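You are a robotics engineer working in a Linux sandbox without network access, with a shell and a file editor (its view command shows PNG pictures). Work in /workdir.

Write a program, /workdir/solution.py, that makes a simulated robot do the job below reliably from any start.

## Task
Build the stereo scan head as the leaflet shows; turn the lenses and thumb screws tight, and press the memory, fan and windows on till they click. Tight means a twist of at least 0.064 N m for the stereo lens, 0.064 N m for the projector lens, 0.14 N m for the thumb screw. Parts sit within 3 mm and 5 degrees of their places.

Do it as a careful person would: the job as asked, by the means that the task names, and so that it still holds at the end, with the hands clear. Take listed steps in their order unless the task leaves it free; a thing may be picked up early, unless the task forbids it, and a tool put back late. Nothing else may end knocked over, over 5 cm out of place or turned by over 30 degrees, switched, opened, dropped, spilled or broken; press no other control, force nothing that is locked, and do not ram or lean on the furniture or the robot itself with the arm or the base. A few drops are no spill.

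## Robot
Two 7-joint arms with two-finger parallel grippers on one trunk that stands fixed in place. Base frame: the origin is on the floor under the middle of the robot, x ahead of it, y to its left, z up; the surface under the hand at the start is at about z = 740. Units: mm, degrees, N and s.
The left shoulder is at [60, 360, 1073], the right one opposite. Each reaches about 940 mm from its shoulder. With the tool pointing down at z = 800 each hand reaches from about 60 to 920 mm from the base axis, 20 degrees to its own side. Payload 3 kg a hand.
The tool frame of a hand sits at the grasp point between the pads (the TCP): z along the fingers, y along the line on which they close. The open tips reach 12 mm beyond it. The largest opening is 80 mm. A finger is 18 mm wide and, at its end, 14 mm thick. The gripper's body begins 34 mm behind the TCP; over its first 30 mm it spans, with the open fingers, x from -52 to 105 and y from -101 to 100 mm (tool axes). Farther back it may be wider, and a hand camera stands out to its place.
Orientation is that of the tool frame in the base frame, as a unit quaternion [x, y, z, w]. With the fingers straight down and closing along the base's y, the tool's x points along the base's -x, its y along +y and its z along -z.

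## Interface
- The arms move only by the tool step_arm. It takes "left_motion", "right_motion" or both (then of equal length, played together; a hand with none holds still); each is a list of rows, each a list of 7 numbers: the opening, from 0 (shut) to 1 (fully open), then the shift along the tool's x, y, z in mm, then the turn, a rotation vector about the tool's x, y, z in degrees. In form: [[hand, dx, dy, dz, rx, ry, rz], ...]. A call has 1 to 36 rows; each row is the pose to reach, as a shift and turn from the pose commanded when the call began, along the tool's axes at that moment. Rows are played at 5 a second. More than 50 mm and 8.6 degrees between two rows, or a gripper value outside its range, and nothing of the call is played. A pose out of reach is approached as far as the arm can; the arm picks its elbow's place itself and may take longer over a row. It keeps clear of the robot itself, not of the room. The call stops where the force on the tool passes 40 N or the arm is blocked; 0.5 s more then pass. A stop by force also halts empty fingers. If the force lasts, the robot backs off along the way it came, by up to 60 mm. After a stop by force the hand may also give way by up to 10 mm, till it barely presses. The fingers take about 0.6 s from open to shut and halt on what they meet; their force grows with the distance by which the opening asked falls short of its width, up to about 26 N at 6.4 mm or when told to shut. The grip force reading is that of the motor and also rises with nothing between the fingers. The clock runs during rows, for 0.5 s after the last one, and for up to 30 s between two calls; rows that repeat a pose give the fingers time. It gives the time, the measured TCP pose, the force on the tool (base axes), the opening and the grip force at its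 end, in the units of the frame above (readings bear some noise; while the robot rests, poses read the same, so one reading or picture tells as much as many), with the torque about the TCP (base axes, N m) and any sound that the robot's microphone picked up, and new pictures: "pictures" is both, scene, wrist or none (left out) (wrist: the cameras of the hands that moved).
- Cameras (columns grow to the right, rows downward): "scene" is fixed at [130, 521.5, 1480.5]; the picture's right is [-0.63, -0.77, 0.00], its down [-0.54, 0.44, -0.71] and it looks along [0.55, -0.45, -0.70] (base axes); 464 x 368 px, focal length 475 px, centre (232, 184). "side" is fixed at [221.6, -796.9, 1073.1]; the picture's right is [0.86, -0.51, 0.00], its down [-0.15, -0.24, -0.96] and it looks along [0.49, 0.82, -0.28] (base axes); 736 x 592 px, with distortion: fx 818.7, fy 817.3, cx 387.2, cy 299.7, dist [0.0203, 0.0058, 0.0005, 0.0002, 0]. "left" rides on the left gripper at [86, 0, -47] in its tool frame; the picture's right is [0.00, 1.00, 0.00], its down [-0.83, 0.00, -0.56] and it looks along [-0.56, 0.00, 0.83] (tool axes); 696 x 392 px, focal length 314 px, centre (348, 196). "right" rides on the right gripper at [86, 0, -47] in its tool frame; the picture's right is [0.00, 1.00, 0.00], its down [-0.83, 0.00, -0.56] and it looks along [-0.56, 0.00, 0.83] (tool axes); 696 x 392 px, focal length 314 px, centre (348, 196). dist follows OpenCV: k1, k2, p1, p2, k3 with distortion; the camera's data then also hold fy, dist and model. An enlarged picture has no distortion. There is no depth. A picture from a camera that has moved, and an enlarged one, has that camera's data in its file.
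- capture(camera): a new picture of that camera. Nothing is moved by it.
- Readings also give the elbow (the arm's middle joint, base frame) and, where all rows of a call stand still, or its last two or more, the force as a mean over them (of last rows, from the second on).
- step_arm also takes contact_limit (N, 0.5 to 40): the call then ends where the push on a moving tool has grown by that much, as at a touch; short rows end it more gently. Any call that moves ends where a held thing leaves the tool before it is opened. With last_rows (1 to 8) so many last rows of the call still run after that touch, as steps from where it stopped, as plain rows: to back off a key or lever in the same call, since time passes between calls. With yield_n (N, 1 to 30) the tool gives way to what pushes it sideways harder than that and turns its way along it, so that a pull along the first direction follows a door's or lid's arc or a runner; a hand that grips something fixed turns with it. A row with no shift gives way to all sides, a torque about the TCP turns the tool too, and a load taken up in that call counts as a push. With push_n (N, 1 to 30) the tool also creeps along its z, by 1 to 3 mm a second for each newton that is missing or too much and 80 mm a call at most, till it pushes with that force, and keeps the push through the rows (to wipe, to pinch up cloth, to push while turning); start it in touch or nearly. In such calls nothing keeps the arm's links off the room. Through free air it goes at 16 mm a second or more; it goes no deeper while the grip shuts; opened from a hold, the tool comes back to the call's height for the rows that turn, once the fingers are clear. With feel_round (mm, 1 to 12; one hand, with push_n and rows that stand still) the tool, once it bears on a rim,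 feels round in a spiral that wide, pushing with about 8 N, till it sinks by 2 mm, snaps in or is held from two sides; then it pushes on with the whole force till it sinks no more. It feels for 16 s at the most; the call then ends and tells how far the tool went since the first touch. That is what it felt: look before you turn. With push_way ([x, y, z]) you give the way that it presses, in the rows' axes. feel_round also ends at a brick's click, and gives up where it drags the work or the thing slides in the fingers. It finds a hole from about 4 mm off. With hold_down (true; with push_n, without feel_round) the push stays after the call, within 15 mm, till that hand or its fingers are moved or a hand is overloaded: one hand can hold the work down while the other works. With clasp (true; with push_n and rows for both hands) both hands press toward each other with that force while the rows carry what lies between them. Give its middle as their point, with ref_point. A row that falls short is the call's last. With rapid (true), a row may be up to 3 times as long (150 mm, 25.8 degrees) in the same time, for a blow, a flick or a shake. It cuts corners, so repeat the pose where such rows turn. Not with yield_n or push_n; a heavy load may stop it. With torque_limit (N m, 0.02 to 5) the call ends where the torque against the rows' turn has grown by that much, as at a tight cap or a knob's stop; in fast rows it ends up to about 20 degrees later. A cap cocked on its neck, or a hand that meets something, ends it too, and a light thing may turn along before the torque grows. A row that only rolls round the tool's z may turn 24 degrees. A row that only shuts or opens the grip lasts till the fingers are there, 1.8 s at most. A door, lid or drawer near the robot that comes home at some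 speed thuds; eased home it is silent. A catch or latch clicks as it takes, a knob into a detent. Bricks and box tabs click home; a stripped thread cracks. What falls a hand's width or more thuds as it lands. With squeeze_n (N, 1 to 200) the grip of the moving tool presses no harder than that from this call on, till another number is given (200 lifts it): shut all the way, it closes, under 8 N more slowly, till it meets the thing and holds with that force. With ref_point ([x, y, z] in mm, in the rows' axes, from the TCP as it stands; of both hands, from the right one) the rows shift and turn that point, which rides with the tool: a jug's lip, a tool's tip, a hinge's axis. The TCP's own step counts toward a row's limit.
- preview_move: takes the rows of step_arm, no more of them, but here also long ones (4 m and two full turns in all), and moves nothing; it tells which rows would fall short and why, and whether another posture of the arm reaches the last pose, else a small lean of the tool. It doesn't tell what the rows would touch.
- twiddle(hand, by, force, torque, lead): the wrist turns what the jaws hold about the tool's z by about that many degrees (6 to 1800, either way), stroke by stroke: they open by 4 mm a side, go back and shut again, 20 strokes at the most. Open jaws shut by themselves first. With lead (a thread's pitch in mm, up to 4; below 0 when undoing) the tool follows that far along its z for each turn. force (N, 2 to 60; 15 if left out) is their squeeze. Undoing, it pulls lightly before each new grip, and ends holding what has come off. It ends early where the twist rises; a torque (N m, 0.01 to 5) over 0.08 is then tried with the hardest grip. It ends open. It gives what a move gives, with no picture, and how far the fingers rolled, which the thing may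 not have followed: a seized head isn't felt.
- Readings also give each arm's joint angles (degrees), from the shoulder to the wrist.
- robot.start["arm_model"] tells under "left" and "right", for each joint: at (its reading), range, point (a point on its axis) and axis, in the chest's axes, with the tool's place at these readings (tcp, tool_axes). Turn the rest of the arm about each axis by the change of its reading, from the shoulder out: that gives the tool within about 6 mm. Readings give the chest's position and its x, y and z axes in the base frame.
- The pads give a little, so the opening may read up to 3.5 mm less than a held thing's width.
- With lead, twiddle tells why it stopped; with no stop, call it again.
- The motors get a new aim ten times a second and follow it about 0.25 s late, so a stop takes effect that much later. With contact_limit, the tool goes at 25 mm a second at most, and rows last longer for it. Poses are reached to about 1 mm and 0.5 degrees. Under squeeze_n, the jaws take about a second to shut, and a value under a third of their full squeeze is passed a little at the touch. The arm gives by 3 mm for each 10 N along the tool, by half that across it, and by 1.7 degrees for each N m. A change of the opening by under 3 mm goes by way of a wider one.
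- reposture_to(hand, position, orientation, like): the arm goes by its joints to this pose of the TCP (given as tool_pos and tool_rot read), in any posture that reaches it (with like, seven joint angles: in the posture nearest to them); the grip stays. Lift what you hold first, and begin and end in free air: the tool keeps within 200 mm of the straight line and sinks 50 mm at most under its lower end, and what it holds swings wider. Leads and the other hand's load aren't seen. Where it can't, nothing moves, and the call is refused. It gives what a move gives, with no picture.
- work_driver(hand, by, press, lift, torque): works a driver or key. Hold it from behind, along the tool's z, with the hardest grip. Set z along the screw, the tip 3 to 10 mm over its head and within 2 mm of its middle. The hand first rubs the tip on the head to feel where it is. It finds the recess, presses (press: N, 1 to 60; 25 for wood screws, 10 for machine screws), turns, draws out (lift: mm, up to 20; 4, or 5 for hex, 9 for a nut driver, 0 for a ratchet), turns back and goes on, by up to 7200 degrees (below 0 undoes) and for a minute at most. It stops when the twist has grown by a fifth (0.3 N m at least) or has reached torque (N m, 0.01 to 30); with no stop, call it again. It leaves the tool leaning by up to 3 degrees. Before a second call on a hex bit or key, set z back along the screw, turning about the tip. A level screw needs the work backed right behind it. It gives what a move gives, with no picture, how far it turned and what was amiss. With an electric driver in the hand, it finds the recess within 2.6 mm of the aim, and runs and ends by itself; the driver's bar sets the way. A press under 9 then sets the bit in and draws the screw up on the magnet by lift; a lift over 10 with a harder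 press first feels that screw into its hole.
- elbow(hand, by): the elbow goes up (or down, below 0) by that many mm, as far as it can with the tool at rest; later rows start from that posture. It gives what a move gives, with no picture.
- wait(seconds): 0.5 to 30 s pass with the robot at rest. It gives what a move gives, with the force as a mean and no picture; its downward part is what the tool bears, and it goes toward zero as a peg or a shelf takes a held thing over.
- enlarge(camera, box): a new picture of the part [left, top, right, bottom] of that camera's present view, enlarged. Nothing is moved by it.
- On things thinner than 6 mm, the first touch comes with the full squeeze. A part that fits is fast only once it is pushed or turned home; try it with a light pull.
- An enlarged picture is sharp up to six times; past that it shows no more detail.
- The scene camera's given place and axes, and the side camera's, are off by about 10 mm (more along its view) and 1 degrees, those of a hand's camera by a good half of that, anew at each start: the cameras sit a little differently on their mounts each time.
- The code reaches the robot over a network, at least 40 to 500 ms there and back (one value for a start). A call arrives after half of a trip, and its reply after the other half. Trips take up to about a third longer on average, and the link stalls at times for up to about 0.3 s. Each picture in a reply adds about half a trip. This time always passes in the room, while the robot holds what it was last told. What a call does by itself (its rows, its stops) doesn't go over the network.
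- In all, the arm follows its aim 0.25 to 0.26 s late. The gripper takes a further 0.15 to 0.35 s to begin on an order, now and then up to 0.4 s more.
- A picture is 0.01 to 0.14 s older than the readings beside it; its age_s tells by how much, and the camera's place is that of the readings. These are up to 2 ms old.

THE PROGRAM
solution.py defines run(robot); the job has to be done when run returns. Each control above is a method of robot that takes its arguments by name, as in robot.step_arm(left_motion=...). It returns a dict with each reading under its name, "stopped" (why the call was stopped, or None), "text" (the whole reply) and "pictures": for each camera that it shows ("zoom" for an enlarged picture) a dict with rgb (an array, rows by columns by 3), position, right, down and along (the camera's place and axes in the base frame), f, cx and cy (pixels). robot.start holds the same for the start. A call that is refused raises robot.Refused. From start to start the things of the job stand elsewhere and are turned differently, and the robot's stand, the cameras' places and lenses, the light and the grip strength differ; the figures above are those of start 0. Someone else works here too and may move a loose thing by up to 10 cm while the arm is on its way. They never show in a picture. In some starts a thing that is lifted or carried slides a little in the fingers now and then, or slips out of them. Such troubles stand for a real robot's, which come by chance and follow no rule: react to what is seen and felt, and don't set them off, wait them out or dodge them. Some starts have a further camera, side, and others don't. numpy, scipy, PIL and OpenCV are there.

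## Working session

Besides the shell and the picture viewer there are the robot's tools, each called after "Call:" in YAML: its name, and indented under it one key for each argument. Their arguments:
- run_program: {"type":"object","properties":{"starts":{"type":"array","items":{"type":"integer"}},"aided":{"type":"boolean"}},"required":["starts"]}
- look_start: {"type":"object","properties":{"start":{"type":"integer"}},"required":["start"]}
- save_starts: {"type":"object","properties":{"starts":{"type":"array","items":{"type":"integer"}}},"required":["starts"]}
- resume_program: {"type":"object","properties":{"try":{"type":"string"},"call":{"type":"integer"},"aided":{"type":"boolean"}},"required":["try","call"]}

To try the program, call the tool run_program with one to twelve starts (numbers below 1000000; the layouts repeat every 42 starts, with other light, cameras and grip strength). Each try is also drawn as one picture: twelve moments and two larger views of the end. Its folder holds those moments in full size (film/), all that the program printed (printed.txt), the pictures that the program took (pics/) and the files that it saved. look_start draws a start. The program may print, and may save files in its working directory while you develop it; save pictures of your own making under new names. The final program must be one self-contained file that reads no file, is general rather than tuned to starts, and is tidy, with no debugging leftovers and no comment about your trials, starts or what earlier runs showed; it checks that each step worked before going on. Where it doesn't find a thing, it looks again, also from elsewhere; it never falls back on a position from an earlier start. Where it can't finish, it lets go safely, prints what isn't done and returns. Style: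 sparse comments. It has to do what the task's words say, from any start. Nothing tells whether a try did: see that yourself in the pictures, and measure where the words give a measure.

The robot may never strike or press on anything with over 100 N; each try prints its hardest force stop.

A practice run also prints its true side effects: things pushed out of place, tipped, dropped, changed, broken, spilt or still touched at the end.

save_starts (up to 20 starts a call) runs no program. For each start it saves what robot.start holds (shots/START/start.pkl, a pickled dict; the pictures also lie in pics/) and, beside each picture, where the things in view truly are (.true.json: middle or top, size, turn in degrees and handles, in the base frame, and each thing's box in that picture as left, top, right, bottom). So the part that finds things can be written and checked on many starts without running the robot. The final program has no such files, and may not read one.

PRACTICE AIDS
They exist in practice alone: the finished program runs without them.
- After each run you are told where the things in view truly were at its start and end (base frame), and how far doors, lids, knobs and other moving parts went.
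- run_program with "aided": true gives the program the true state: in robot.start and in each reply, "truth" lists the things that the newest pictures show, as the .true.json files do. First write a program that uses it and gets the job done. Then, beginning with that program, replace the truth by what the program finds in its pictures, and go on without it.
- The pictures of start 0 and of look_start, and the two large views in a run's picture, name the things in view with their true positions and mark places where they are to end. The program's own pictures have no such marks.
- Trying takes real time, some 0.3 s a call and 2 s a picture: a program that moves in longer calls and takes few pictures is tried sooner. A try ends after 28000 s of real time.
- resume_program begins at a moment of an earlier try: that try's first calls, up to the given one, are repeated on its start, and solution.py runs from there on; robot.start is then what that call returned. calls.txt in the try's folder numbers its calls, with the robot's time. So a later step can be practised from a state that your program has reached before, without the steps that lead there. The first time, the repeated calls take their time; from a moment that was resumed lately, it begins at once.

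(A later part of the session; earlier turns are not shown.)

View /tmp/m.png

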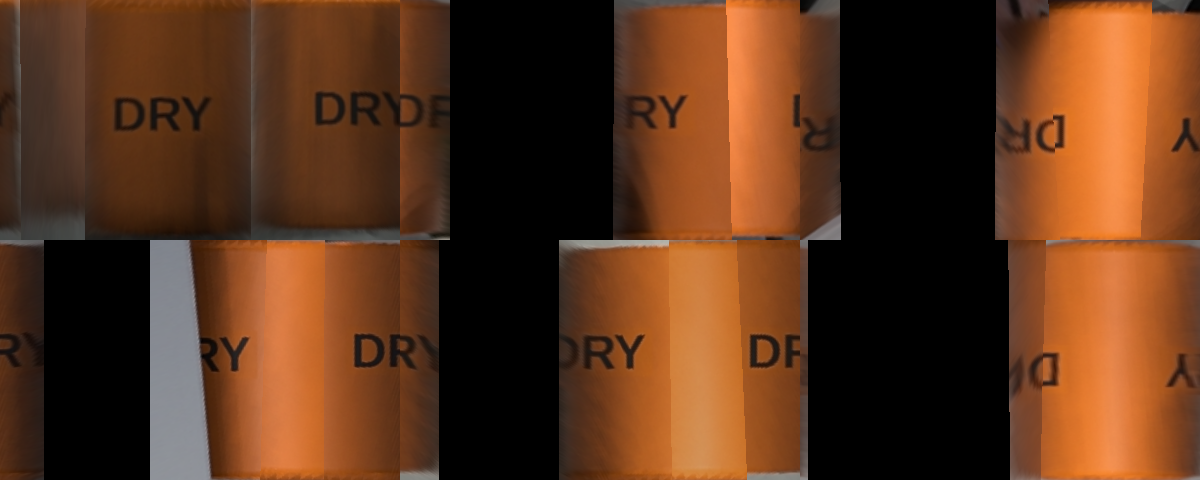

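```bash
cd /workdir && wc -l src/*.py && cat src/a_head.py src/b_vision.py
```

```text
   82 src/a_head.py
  299 src/b_vision.py
  188 src/c_things.py
  199 src/c_x_fallen.py
  198 src/d_arm.py
  143 src/e_plan.py
  430 src/f_job.py
 1539 total
"""Builds the stereo scan head.

Every thing is found by fitting a 3D edge model to the hand cameras' pictures; the same fit calibrates the
cameras and measures how a part sits in the fingers. Poses are 4x4 matrices, in mm.
"""
import collections
import copy
import functools
import math

import cv2
import numpy as np
from scipy.spatial.transform import Rotation

TABLE = 740.0


# ---------------------------------------------------------------- poses

def unit(v):
    return v / np.maximum(np.linalg.norm(v, axis=-1, keepdims=True), 1e-9)


def turn(rotvec):
    T = np.eye(4)
    T[:3, :3] = Rotation.from_rotvec(rotvec, degrees=True).as_matrix()
    return T


def pose(x=0.0, y=0.0, z=0.0, yaw=0.0):
    T = turn([0, 0, yaw])
    T[:3, 3] = x, y, z
    return T


def raised(T, height):
    return pose(z=height) @ T


def distance(A, B):
    return math.hypot(*(A[:2, 3] - B[:2, 3]))


def inv(T):
    return np.linalg.inv(T)


def apply(T, points):
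    return np.asarray(points, float) @ T[:3, :3].T + T[:3, 3]


def rotvec_of(T):
    return Rotation.from_matrix(T[:3, :3]).as_rotvec(degrees=True)


def yaw_of(T):
    return math.degrees(math.atan2(T[1, 0], T[0, 0]))


def tilt_of(T):
    return math.degrees(math.acos(np.clip(T[2, 2], -1, 1)))


def wrap(angle, period=360.0):
    return (angle + period / 2) % period - period / 2


def upright(T, z):
    return pose(*T[:2, 3], z, yaw_of(T))


def patch(xs, ys, zs):
    return np.stack(np.meshgrid(xs, ys, zs), -1).reshape(-1, 3).astype(float)


def nudge(T, step):
    """T shifted and turned (radians) along its own axes."""
    D = turn(np.degrees(step[3:6]))
    D[:3, 3] = step[:3]
    return T @ D


# ---------------------------------------------------------------- edge models

def box(w, d, z0, z1, x=0.0, y=0.0):
    return 'box', x, y, w / 2, d / 2, z0, z1


def rod(r, z0, z1, x=0.0, y=0.0):
    return 'rod', x, y, r, r, z0, z1


def rect(w, d, z, x=0.0, y=0.0):
    return box(w, d, z, z, x, y)


def ring(r, z, x=0.0, y=0.0):
    return rod(r, z, z, x, y)


def line(a, b, gap):
    a, b = np.array(a, float), np.array(b, float)
    length = np.linalg.norm(b - a)
    trim = min(1.2, length / 4)
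    n = int(np.clip((length - 2 * trim) / gap, 3, 40)) + 1 if length > 2.5 else 0
    along = unit(b - a)
    return a + np.outer(trim + (np.arange(n) + 0.5) / max(n, 1) * (length - 2 * trim), along), np.tile(along, (n, 1))


def outline(shape, z, gap):
    kind, x, y, a, b = shape[:5]
    if kind == 'rod':
        n = max(12, int(2 * math.pi * a / gap))
        t = (np.arange(n) + 0.5) * 2 * math.pi / n
        return [(np.c_[x + a * np.cos(t), y + a * np.sin(t), np.full(n, z)], np.c_[-np.sin(t), np.cos(t), 0 * t])]
    c = [(x - a, y - b, z), (x + a, y - b, z), (x + a, y + b, z), (x - a, y + b, z)]
    return [line(c[i], c[(i + 1) % 4], gap) for i in range(4)]


def hidden(shape, points, eye, shrink=0.25):
    """Which points the solid hides from the eye."""
    kind, x, y, a, b, z0, z1 = shape
    o = points - [x, y, (z0 + z1) / 2]
    d = eye - points
    d = np.where(np.abs(d) < 1e-6, 1e-6, d)
    half = np.array([a, b, (z1 - z0) / 2]) - shrink
    t0, t1 = (-half - o) / d, (half - o) / d
    near, far = np.minimum(t0, t1).max(1), np.maximum(t0, t1).min(1)
    if kind == 'rod':
        qa, qb = (d[:, :2] ** 2).sum(1), (o[:, :2] * d[:, :2]).sum(1)
        root = np.sqrt(np.maximum(qb ** 2 - qa * ((o[:, :2] ** 2).sum(1) - half[0] ** 2), 0))
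        near, far = np.maximum(near, (-qb - root) / qa), np.minimum(far, (-qb + root) / qa)
    return (far > near + 1e-9) & (far > 0) & (near < 1)


def unhidden(points, eye, blockers):
    seen = np.ones(np.shape(points)[:-1], bool)
    for T, solids in blockers:
        local, local_eye = apply(inv(T), points), apply(inv(T), eye)
        for s in solids:
            seen &= ~hidden(s, local, local_eye, 0)
    return seen


class Model:
    """Solids and flat marks. Those in `mute` only hide what lies behind them."""

    def __init__(self, shapes, mute=(), gap=2.0):
        self.shapes, self.gap = list(shapes), gap
        self.solids = [s for s in list(shapes) + list(mute) if s[6] > s[5]]
        self.fixed = []
        for s in self.shapes:
            kind, x, y, a, b, z0, z1 = s
            parts = outline(s, z1, gap)
            if z1 > z0:
                parts += outline(s, z0, gap)
                if kind == 'box':
                    parts += [line((x + i * a, y + j * b, z0), (x + i * a, y + j * b, z1), gap)
                              for i in (-1, 1) for j in (-1, 1)]
            self.fixed.append(parts)

    def edges(self, eye):
        points, ways, owner = [], [], []
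        for i, (s, parts) in enumerate(zip(self.shapes, self.fixed)):
            kind, x, y, r, _, z0, z1 = s
            if kind == 'rod' and z1 > z0:
                towards = math.atan2(eye[1] - y, eye[0] - x)
                spread = math.acos(min(1, r / max(math.hypot(eye[0] - x, eye[1] - y), 1e-6)))
                feet = [(x + r * math.cos(t), y + r * math.sin(t)) for t in (towards - spread, towards + spread)]
                parts = parts + [line((*f, z0), (*f, z1), self.gap) for f in feet]
            for p, w in parts:
                points.append(p), ways.append(w), owner.append(np.full(len(p), i))
        points, ways, owner = np.concatenate(points), np.concatenate(ways), np.concatenate(owner)
        seen = np.linalg.norm(np.cross(ways, unit(eye - points)), axis=1) > 0.25
        for s in self.solids:
            seen &= ~hidden(s, points, eye)
        return points[seen], ways[seen], owner[seen]


# ---------------------------------------------------------------- pictures

TONES = np.float32([[9, 20, 11], [9, -20, 11], [9, 0, -22]])  # brightness and two colour differences


def sample(image, uv):
    flat = np.asarray(uv, np.float32).reshape(-1, 2)
    padded = np.resize(flat, (len(flat) // 1000 + 1, 1000, 2))
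    out = cv2.remap(image, padded, None, cv2.INTER_LINEAR, borderMode=cv2.BORDER_REPLICATE)
    return out.reshape((-1,) + image.shape[2:])[:len(flat)].reshape(uv.shape[:-1] + image.shape[2:])


class View:
    """A picture. `mount` is the camera's shared correction: shift, turn and focal scale."""

    def __init__(self, picture, mount, blockers=()):
        self.rgb = picture['rgb'].astype(np.float32)
        self.tone = cv2.GaussianBlur(np.sqrt(self.rgb + 8) @ TONES, (0, 0), 0.7)
        self.given = np.eye(4)
        axes = np.array([picture['right'], picture['down'], picture['along']]).T
        self.given[:3, :3] = Rotation.from_matrix(axes).as_matrix()
        self.given[:3, 3] = picture['position']
        self.focal, self.centre = picture['f'], np.array([picture['cx'], picture['cy']]) - 0.5
        self.size = np.array(self.rgb.shape[1::-1])
        self.mount, self.blockers, self.masks, self.cameras = mount, list(blockers), {}, {}

    def colours_only(self):
        view = copy.copy(self)
        view.tone = self.tone * np.float32([0, 1, 1])
        return view

    @property
    def camera(self):
        key = self.mount.tobytes()
        if key not in self.cameras:
            self.cameras[key] = nudge(self.given, self.mount)
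        return self.cameras[key]

    def hsv(self):
        """Hue, saturation and value, with the table taken as a grey of value 1."""
        pixels = self.rgb[::4, ::4].reshape(-1, 3)
        pale = pixels[np.ptp(pixels, axis=1) < 0.25 * pixels.max(1)]
        grey = np.median(pale if len(pale) > 50 else pixels, axis=0)
        return cv2.split(cv2.cvtColor(cv2.blur(self.rgb, (2, 2)) / grey.astype(np.float32), cv2.COLOR_RGB2HSV))

    @property
    def f(self):
        return self.focal * (1 + self.mount[6])

    def project(self, points):
        q = apply(inv(self.camera), points)
        return self.centre + self.f * q[..., :2] / np.maximum(q[..., 2:], 1.0)

    def on_plane(self, uv, z):
        C = self.camera
        ray = np.concatenate([(np.asarray(uv) - self.centre) / self.f, np.ones(np.shape(uv)[:-1] + (1,))], -1) @ C[:3, :3].T
        return C[:3, 3] + ray * (z - C[2, 3]) / np.minimum(ray[..., 2:], -1e-3)

    def shows(self, points, margin=3):
        uv = self.project(points)
        return ((uv > margin) & (uv < self.size - 1 - margin)).all(-1) & unhidden(points, self.camera[:3, 3], self.blockers)


# ---------------------------------------------------------------- fitting

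class Edges:
    """A model's visible edge points in a view, with their pixels and the pixels' normals."""

    def __init__(self, model, T, view):
        C = view.camera
        points, ways, owner = model.edges(apply(inv(T), C[:3, 3]))
        self.all = len(points)
        points, ways = apply(T, points), ways @ T[:3, :3].T
        seen = view.shows(points)
        self.view, self.points, self.owner = view, points[seen], owner[seen]
        self.uv = view.project(self.points)
        self.way = unit(view.project(self.points + 0.1 * ways[seen]) - self.uv)
        self.normal = self.way[:, ::-1] * [1, -1]
        self.scale = view.f / np.maximum(apply(inv(C), self.points)[:, 2], 1.0)

    def match(self, reach):
        """Looks along each normal for the picture's edge, up to `reach` mm away."""
        span = np.maximum(reach * self.scale, 1.5)
        n = int(min(2 * span.max(), 40)) + 2 if len(span) else 3
        steps = np.linspace(-1, 1, 2 * n + 1)
        at = self.uv[:, None] + (span[:, None] * steps)[..., None] * self.normal[:, None]
        slope = 0
        for side in (-1.2, 0, 1.2):
            p = at + side * self.way[:, None]
            half = 0.75 * self.normal[:, None]
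            slope = slope + sample(self.view.tone, p + half) - sample(self.view.tone, p - half)
        slope = np.linalg.norm(slope, axis=-1) / 3
        inner = slope[:, 1:-1]
        peak = (inner >= slope[:, :-2]) & (inner > slope[:, 2:])
        worth = peak * inner / (inner + 15) * np.exp(-1.2 * steps[1:-1] ** 2)
        k, rows = worth.argmax(1) + 1, np.arange(len(span))
        a, b, c = slope[rows, k - 1], slope[rows, k], slope[rows, k + 1]
        sub = np.clip((a - c) / (2 * np.minimum(a - 2 * b + c, -1e-6)), -0.5, 0.5)
        self.found = self.uv + ((steps[k] + sub / n) * span)[:, None] * self.normal
        self.weight = peak[rows, k - 1] * b ** 2 / (b ** 2 + 8 ** 2)
        return self

    def linearise(self, T):
        """Misses in mm and their derivatives by the thing's pose and by the camera's mount."""
        C, f = self.view.camera, self.view.f
        q = apply(inv(C), self.points)
        flat = q[:, :2] / q[:, 2:]
        miss = ((self.found - self.view.centre - f * flat) * self.normal).sum(1) / self.scale
        radial = (flat * self.normal).sum(1)
        g = np.c_[self.normal, -radial]
        by_mount = np.c_[-g, -np.cross(q, g), radial * q[:, 2]]
        g = g @ C[:3, :3].T @ T[:3, :3]
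        return miss, np.c_[g, np.cross(apply(inv(T), self.points), g)], by_mount

    def trust(self, miss, reach):
        width = np.maximum(0.35 * reach, 0.5 / self.scale)
        return self.weight / (1 + (miss / width) ** 2) ** 2 / (0.3 ** 2 + (0.6 / self.scale) ** 2)


FLAT = np.array([20, 20, 1e-3, 1e-5, 1e-5, 0.5])


def fit(model, T, views, free=FLAT, plane=None, reaches=(2.5, 1.5, 1.0, 0.7)):
    """Refines the pose; `free` is how far it may go along and about the axes of `plane`, else the level ones."""
    plane = pose(*T[:3, 3], yaw_of(T)) if plane is None else plane
    rest, gone = inv(plane) @ T, np.zeros(6)
    for reach in reaches:
        matches = [Edges(model, plane @ rest, v).match(reach) for v in views]
        terms = [m.linearise(plane) for m in matches]
        step = np.zeros(6)
        for _ in range(4):
            H = np.diag(1 / np.square(free))
            b = -H @ gone
            for m, (miss, J, _) in zip(matches, terms):
                w = m.trust(miss - J @ step, reach)
                H = H + (J.T * w) @ J
                b = b + (J.T * w) @ miss
            step = np.linalg.solve(H, b)
        plane, gone = nudge(plane, step), gone + step
    return plane @ rest


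def support(model, T, views):
    """The share of the model's visible edges that the pictures bear out, and the share that is in view."""
    good = seen = every = 0
    for v in views:
        m = Edges(model, T, v).match(0.9)
        miss = m.linearise(T)[0]
        good += (m.weight * np.exp(-(miss / np.maximum(0.6, 1.0 / m.scale)) ** 2)).sum()
        seen, every = seen + len(miss), every + m.all
    return good / max(seen, 1), seen / max(every, 1)


def contrast(model, T, views, shifts, step, count=130):
    """For each of the shifts, `step` apart, how much the pictures change across the model's edges."""
    total, used = np.zeros(len(shifts)), 1e-6
    for v in views:
        e = Edges(model, T, v)
        if len(e.uv):
            pick = np.unique(np.linspace(0, len(e.uv) - 1, count).astype(int))
            uv = v.project(e.points[pick] + shifts[:, None])
            half = max(0.9, 0.6 * step * np.median(e.scale)) * e.normal[pick]
            slope = np.linalg.norm(sample(v.tone, uv + half) - sample(v.tone, uv - half), axis=-1)
            total, used = total + (slope / (slope + 25)).sum(1), used + len(pick)
    return total / used


def search(model, T, views, radius, step=1.0, yaws=(0,)):
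    """The best of all level shifts up to `radius` and of the given turns about the vertical."""
    plane, axis = pose(*T[:3, 3], yaw_of(T)), np.arange(-radius, radius + step / 2, step)
    shifts = patch(axis, axis, [0]) @ plane[:3, :3].T
    turned = [plane @ pose(yaw=yaw) @ inv(plane) @ T for yaw in yaws]
    scores = np.array([contrast(model, A, views, shifts, step) for A in turned])
    i, k = np.unravel_index(scores.argmax(), scores.shape)
    return pose(*shifts[k]) @ turned[i]


def adjust(model, T, views, reaches, alone=None):
    """Refines the views' camera mount together with the pose of a thing on the table.

    `alone` gives the poses at which each view by itself shows the thing, while the mount is still far off."""
    mount, prior = views[0].mount, 1 / np.square([8, 8, 10, 0.02, 0.02, 0.02, 0.01, 30, 30, 0.05])
    for reach in reaches:
        terms = []
        for view, A in zip(views, alone or [T] * len(views)):
            m = Edges(model, A, view).match(reach)
            m.points = apply(T @ inv(A), m.points)
            miss, by_pose, by_mount = m.linearise(T)
            terms.append((m, miss, np.c_[by_mount, by_pose[:, [0, 1, 5]]]))
        step = np.zeros(10)
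        for k in range(6):
            H, b = np.diag(prior), -prior * np.r_[mount, 0, 0, 0]
            for m, miss, J in terms:
                w = m.trust(miss - J @ step, 40 / 2 ** k if alone else reach)
                H, b = H + (J.T * w) @ J, b + (J.T * w) @ miss
            step = np.linalg.solve(H, b)
        mount += step[:7]
        T, alone = nudge(T, [*step[7:9], 0, 0, 0, step[9]]), None
    return T
```

```bash
cd /workdir && cat src/c_things.py
```

```text
# ---------------------------------------------------------------- the kit

class Kind:
    """A sort of part. `period` is the turn after which it looks the same (0: round). `cue` is its colour, the height
    at which that shows and the least share of the outline that it fills. `grip` is the place along x, the lowest and
    highest level for the pads, and the widths across y and, if it may be held that way too, across x."""

    def __init__(self, name, shapes, period, cue, grip=None, mute=(), gap=1.5):
        self.name, self.period, self.cue, self.grip = name, period, cue, grip
        self.model = Model(shapes, mute, gap)
        self.solids = self.model.solids
        self.round = all(s[0] == 'rod' for s in self.solids)
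        self.height = max(s[6] for s in self.solids)
        self.radius = max(math.hypot(abs(s[1]) + s[3], abs(s[2]) + s[4]) if s[0] == 'box' else abs(s[1]) + s[3] for s in self.solids)
        self.skin = np.concatenate([p for s in self.solids for z in s[5:] for p, _ in outline(s, z, 4)])


def pocket(w, d, x):
    return [box(w + 6.7, d + 6.7, 16, 23, x), rect(w + 2.8, d + 2.8, 23, x)]


def window(name, outer, inner, colour):
    return Kind(name, [rod(outer, 5, 13), ring(inner, 13)], 0, (colour, 11, 0.3), (0, 6, 13, 2 * outer, 2 * outer), [rod(outer - 5, 0, 5)])


TRIM = [rect(300, 5.5, 16, 0, -35.75)] + [rod(3.75, 16, 24.8, x, y) for x, y in ((-96, -16), (-96, 16), (-28, 9), (-28, -16))]
CHASSIS = Kind('chassis', TRIM + [box(379.4, 77.4, 0, 16), rod(11.4, 16, 26, 89), ring(9.4, 26, 89)]
               + pocket(30, 30, -125) + pocket(30, 30, 125) + pocket(38, 42, 18) + pocket(22, 22, 58)
               + [s for k in (-1, 1) for s in (rod(7, 28, 83.7, 170 * k), box(15, 50.8, 16, 22, 173.4 * k))],
               360, ('blue', 16, 0), None, [box(11, 45, 22, 28, 173.4 * k) for k in (-1, 1)], 2.0)
COVER = Kind('cover', [box(369, 58, 0, 73)] + [ring(r, 73, x) for r, x in ((2.6, -170), (14, -125), (16, 18), (9, 58), (14, 125), (2.6, 170))],
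             360, ('blue', 55, 0.6), (0, 45, 73, 58, None), gap=2.0)
BOARD = Kind('processor board', [box(78, 42, 0, 1.6), box(33.6, 33.6, 1.6, 11, -13), box(8.1, 37.1, 1.6, 9.3, 22),
                                 ring(2.15, 1.6, -34, -16), ring(2.15, 1.6, 34, 9)], 360, ('green', 2, 0.2), (-13, 3, 11, 33.6, None))
SINK = Kind('heat sink', [box(28, 27.8, 1, 20)], 180, ('orange', 15, 0.35), (0, 9.5, 20, 28, 28), gap=1.0)
FAN = Kind('fan', [box(32.7, 32.7, 0, 12), ring(5, 12.6)], 90, ('black', 10, 0.5), (0, 2, 12, 32.7, 32.7))
MEMORY = Kind('memory module', [box(3, 32, 0, 24)], 180, ('blue', 16, 0.15), (0, 10, 24, None, 3), gap=1.0)
SCREW = Kind('thumb screw', [rod(10.6, 15.2, 24.4), rod(2, 0.8, 12)], 0, ('white', 24, 0), (0, 13.5, 24.4, 21.2, 21.2), [rod(5.3, 12, 15.2)], 1.0)
RACK = Kind('rack', [box(100, 48, 0, 18.2, -38), box(10.8, 39.7, 18.2, 25)], 360, ('blue', 34, 0), gap=2.0)
FULL_RACK = Kind('rack', RACK.solids + [box(3, 32, 25, 42), rod(10.6, 21.4, 30.6, -36), rod(10.6, 21.4, 30.6, -76)], 360, ('blue', 34, 0.02))
PROJECTOR = Kind('pattern projector', [box(37.3, 41.3, 0.9, 24), rod(11, 24, 30)], 180, ('yellow', 18, 0.4), (0, 9, 23.8, 42, 38))
CAMERA = Kind('camera module', [box(29.3, 29.3, 0.9, 26.4), rod(15, 26.6, 31.8), ring(12.9, 31.8)], 90, ('red', 16, 0.08), (0, 9, 26, 30, 30))
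SLIDE = Kind('stripe slide', [rod(7, 1, 14.8), ring(5.5, 15)], 180, ('purple', 9, 0.15), (0, 7.5, 15, 14, 14), gap=1.0)
LENS = Kind('stereo lens', [rod(14.9, 3.6, 34), ring(12.2, 34)], 0, ('black', 20, 0.4), (0, 21, 34, 29.5, 29.5), [rod(12.5, 0, 3.6)])
BEAM_LENS = Kind('projector lens', [rod(15.5, 0, 34), ring(11.8, 34)], 0, ('dark', 34, 0.05), (0, 21, 34, 31, 31))
CARTRIDGE = Kind('drying cartridge', [rod(8, 0, 29.8)], 0, ('orange', 18, 0.5), (0, 14, 30, 16, 16), gap=1.0)
TEXTURE = Kind('texture camera', [box(21.5, 21.5, 0.8, 40), rod(7, 40, 57)], 90, ('green', 24, 0.25), (0, 20, 40, 22, 22))
RED = window('red window', 18.5, 11.5, 'red')
GREEN = window('green window', 13.5, 6.6, 'green')
WHITE = window('white window', 20.5, 13.6, 'white')

LEAFLET = Model([rect(420, 300, 0, 0, 150)] + [rect(w, 262.5, 0, 0, 138.8) for w in (201.7, 403.4)]
                + [rect(403.4, 87.5, 0, 0, 138.8), rect(0, 262.5, 0, 0, 138.8)], gap=6.0)

HUES = {'red': (-20, 11), 'orange': (11, 36), 'yellow': (36, 62), 'green': (85, 165), 'blue': (198, 238), 'purple': (250, 300)}


# ---------------------------------------------------------------- finding things

def colour_mask(view, colour):
    if colour not in view.masks:
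        hue, saturation, value = view.hsv
        if colour in ('dark', 'black'):
            mask = (value < (0.62 if colour == 'dark' else 0.38)) & ((saturation < 0.45) | (value < 0.25))
        elif colour == 'white':
            level = cv2.medianBlur(np.clip(value * 128, 0, 255).astype(np.uint8), 81) / 128
            mask = (value > 1.12 * level) & (saturation < 0.2)
        else:
            low, high = HUES[colour]
            mask = ((hue - low) % 360 < high - low) & (saturation > 0.38) & (value > 0.15)
        view.masks[colour] = mask.astype(np.uint8)
    return view.masks[colour]


def colour_share(kind, T, views, colour):
    """How much of the thing's outline has the colour, in the view that shows most."""
    shares = [0.0]
    for v in views:
        points = apply(T, kind.skin)
        if v.shows(points).mean() > 0.6:
            inside = np.zeros(v.size[::-1], np.uint8)
            cv2.fillConvexPoly(inside, cv2.convexHull(np.round(v.project(points)).astype(np.int32)), 1)
            shares.append(colour_mask(v, colour)[inside > 0].mean())
    return max(shares)


def right_colour(kind, T, views):
    if kind is BEAM_LENS and colour_share(kind, T, views, 'black') > 0.45:
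        return False
    return kind.radius > 100 or colour_share(kind, T, views, kind.cue[0]) >= kind.cue[2]


def plan_view(view, colour, z):
    """The colour's mask as seen from above at height z, 1 mm a pixel, and the place of its first pixel."""
    corner = np.array([440.0, -620.0])
    grid = np.stack(np.meshgrid(corner[0] + np.arange(540), corner[1] + np.arange(1240), [z], indexing='ij'), -1)[:, :, 0]
    uv = view.project(grid)
    near = np.linalg.norm(grid - view.camera[:3, 3], axis=-1) < 2.6 * (view.camera[2, 3] - z)
    inside = near & ((uv >= 0) & (uv < view.size - 1)).all(-1)
    return sample(colour_mask(view, colour), uv) * inside.astype(np.uint8), corner


def disc(size):
    return cv2.getStructuringElement(cv2.MORPH_ELLIPSE, (size, size))


def bars(mask, corner, z, length):
    """Poses of the long blobs in a plan view."""
    count, labels, stats, _ = cv2.connectedComponentsWithStats(mask)
    for i in range(1, count):
        if stats[i, 2:4].max() > 0.35 * length:
            points = np.argwhere(labels == i) + corner
            middle = points.mean(0)
            way = np.linalg.eigh(np.cov(points.T))[1][:, 1]
            along = (points - middle) @ way
            yaw = math.degrees(math.atan2(way[1], way[0]))
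            for end in (along.min() + length / 2, along.max() - length / 2):
                yield pose(*(middle + end * way), z, -90 + wrap(yaw + 90, 180))


def guesses(kind, view, floor):
    """Rough poses at which the view's colours suggest the thing."""
    colour, height, _ = kind.cue
    mask, corner = plan_view(view, colour, floor + height)
    if kind is CHASSIS:
        thin = mask & ~cv2.dilate(cv2.morphologyEx(mask, cv2.MORPH_OPEN, disc(15)), disc(7))
        return [T @ pose(0, 35.75) for T in bars(cv2.dilate(thin, disc(5)), corner, floor, 304)]
    if kind is COVER:
        return list(bars(cv2.morphologyEx(cv2.dilate(mask, disc(5)), cv2.MORPH_OPEN, disc(21)), corner, floor, 385))
    _, _, stats, middles = cv2.connectedComponentsWithStats(cv2.morphologyEx(mask, cv2.MORPH_CLOSE, disc(5)))
    largest = 5 * kind.radius + 2 * kind.height
    return [pose(*(m[::-1] + corner), floor, -90) for s, m in zip(stats[1:], middles[1:]) if s[4] > 25 and s[2:4].max() < largest]


def settle(kind, T, views, radius, span):
    """Searches round a rough pose, over turns up to `span`, and fits."""
    views = [v for v in views if v.shows(apply(T, kind.skin)).mean() > (0.25 if kind.radius < 70 else 0.05)]
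    if not views:
        return T, 0.0
    stride = math.degrees(2.5 / kind.radius)
    span = 0 if kind.round else min(span, kind.period / 2)
    T = search(kind.model, T, views, radius, 2.0 if radius > 5 else 1.0, np.arange(-(span // stride), span // stride + 1) * stride)
    T = fit(kind.model, T, views)
    return T, support(kind.model, T, views)[0]


def find(kind, views, floor, allowed=lambda T: True, span=50):
    """Likely poses of the thing with their scores, the best first."""
    tried, found = [], []
    for view in views:
        for T in guesses(kind, view, floor):
            if not allowed(T) or any(np.linalg.norm(T[:2, 3] - p) < 8 for p in tried):
                continue
            tried.append(T[:2, 3])
            big = kind.radius > 100
            T, score = settle(kind, T, views, 20 if big else 14, 3 if big else span)
            if score > 0.3 and allowed(T) and right_colour(kind, T, views):
                found.append((score, T))
    best = []
    for score, T in sorted(found, key=lambda f: -f[0]):
        if all(np.linalg.norm(T[:2, 3] - B[:2, 3]) > kind.radius for _, B in best):
            best.append((score, T))
    return best


def calibrate(views, T):
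    """Fits the views' camera mount on the bare chassis, first by its coloured trim, and gives the chassis' pose."""
    trim, coloured = Model(TRIM, CHASSIS.solids[4:], 1.0), [v.colours_only() for v in views]
    for radius in (20, 6):
        alone = [search(trim, T, [v], radius, 1.5, np.arange(-2, 2.1, 0.5)) for v in coloured]
        T = adjust(trim, T, coloured, (3, 3, 2, 1.5, 1), alone)
    return adjust(CHASSIS.model, T, views, (1.5, 1.2, 1.2, 1, 1, 0.8, 0.7, 0.6, 0.6))


def find_leaflet(views):
    T = search(LEAFLET, pose(920, 40, TABLE + 7, -90) @ turn([60, 0, 0]), views, 120, 5.0, range(-15, 16, 3))
    return fit(LEAFLET, T, views, reaches=(6, 4, 2.5, 2))


def along_stripes(T, view):
    """The slide's pose turned so that its y runs along its stripes."""
    axis = np.linspace(-5, 5, 81)
    grid = np.stack(np.meshgrid(axis, axis, [SLIDE.height]), -1)[:, :, 0]
    dy, dx = np.gradient(sample(view.tone, view.project(apply(T, grid)))[..., 0])
    across = np.angle(((dx + 1j * dy) ** 2)[np.hypot(grid[..., 0], grid[..., 1]) < 4.5].sum(), deg=True) / 2
    return T @ pose(yaw=across)
```

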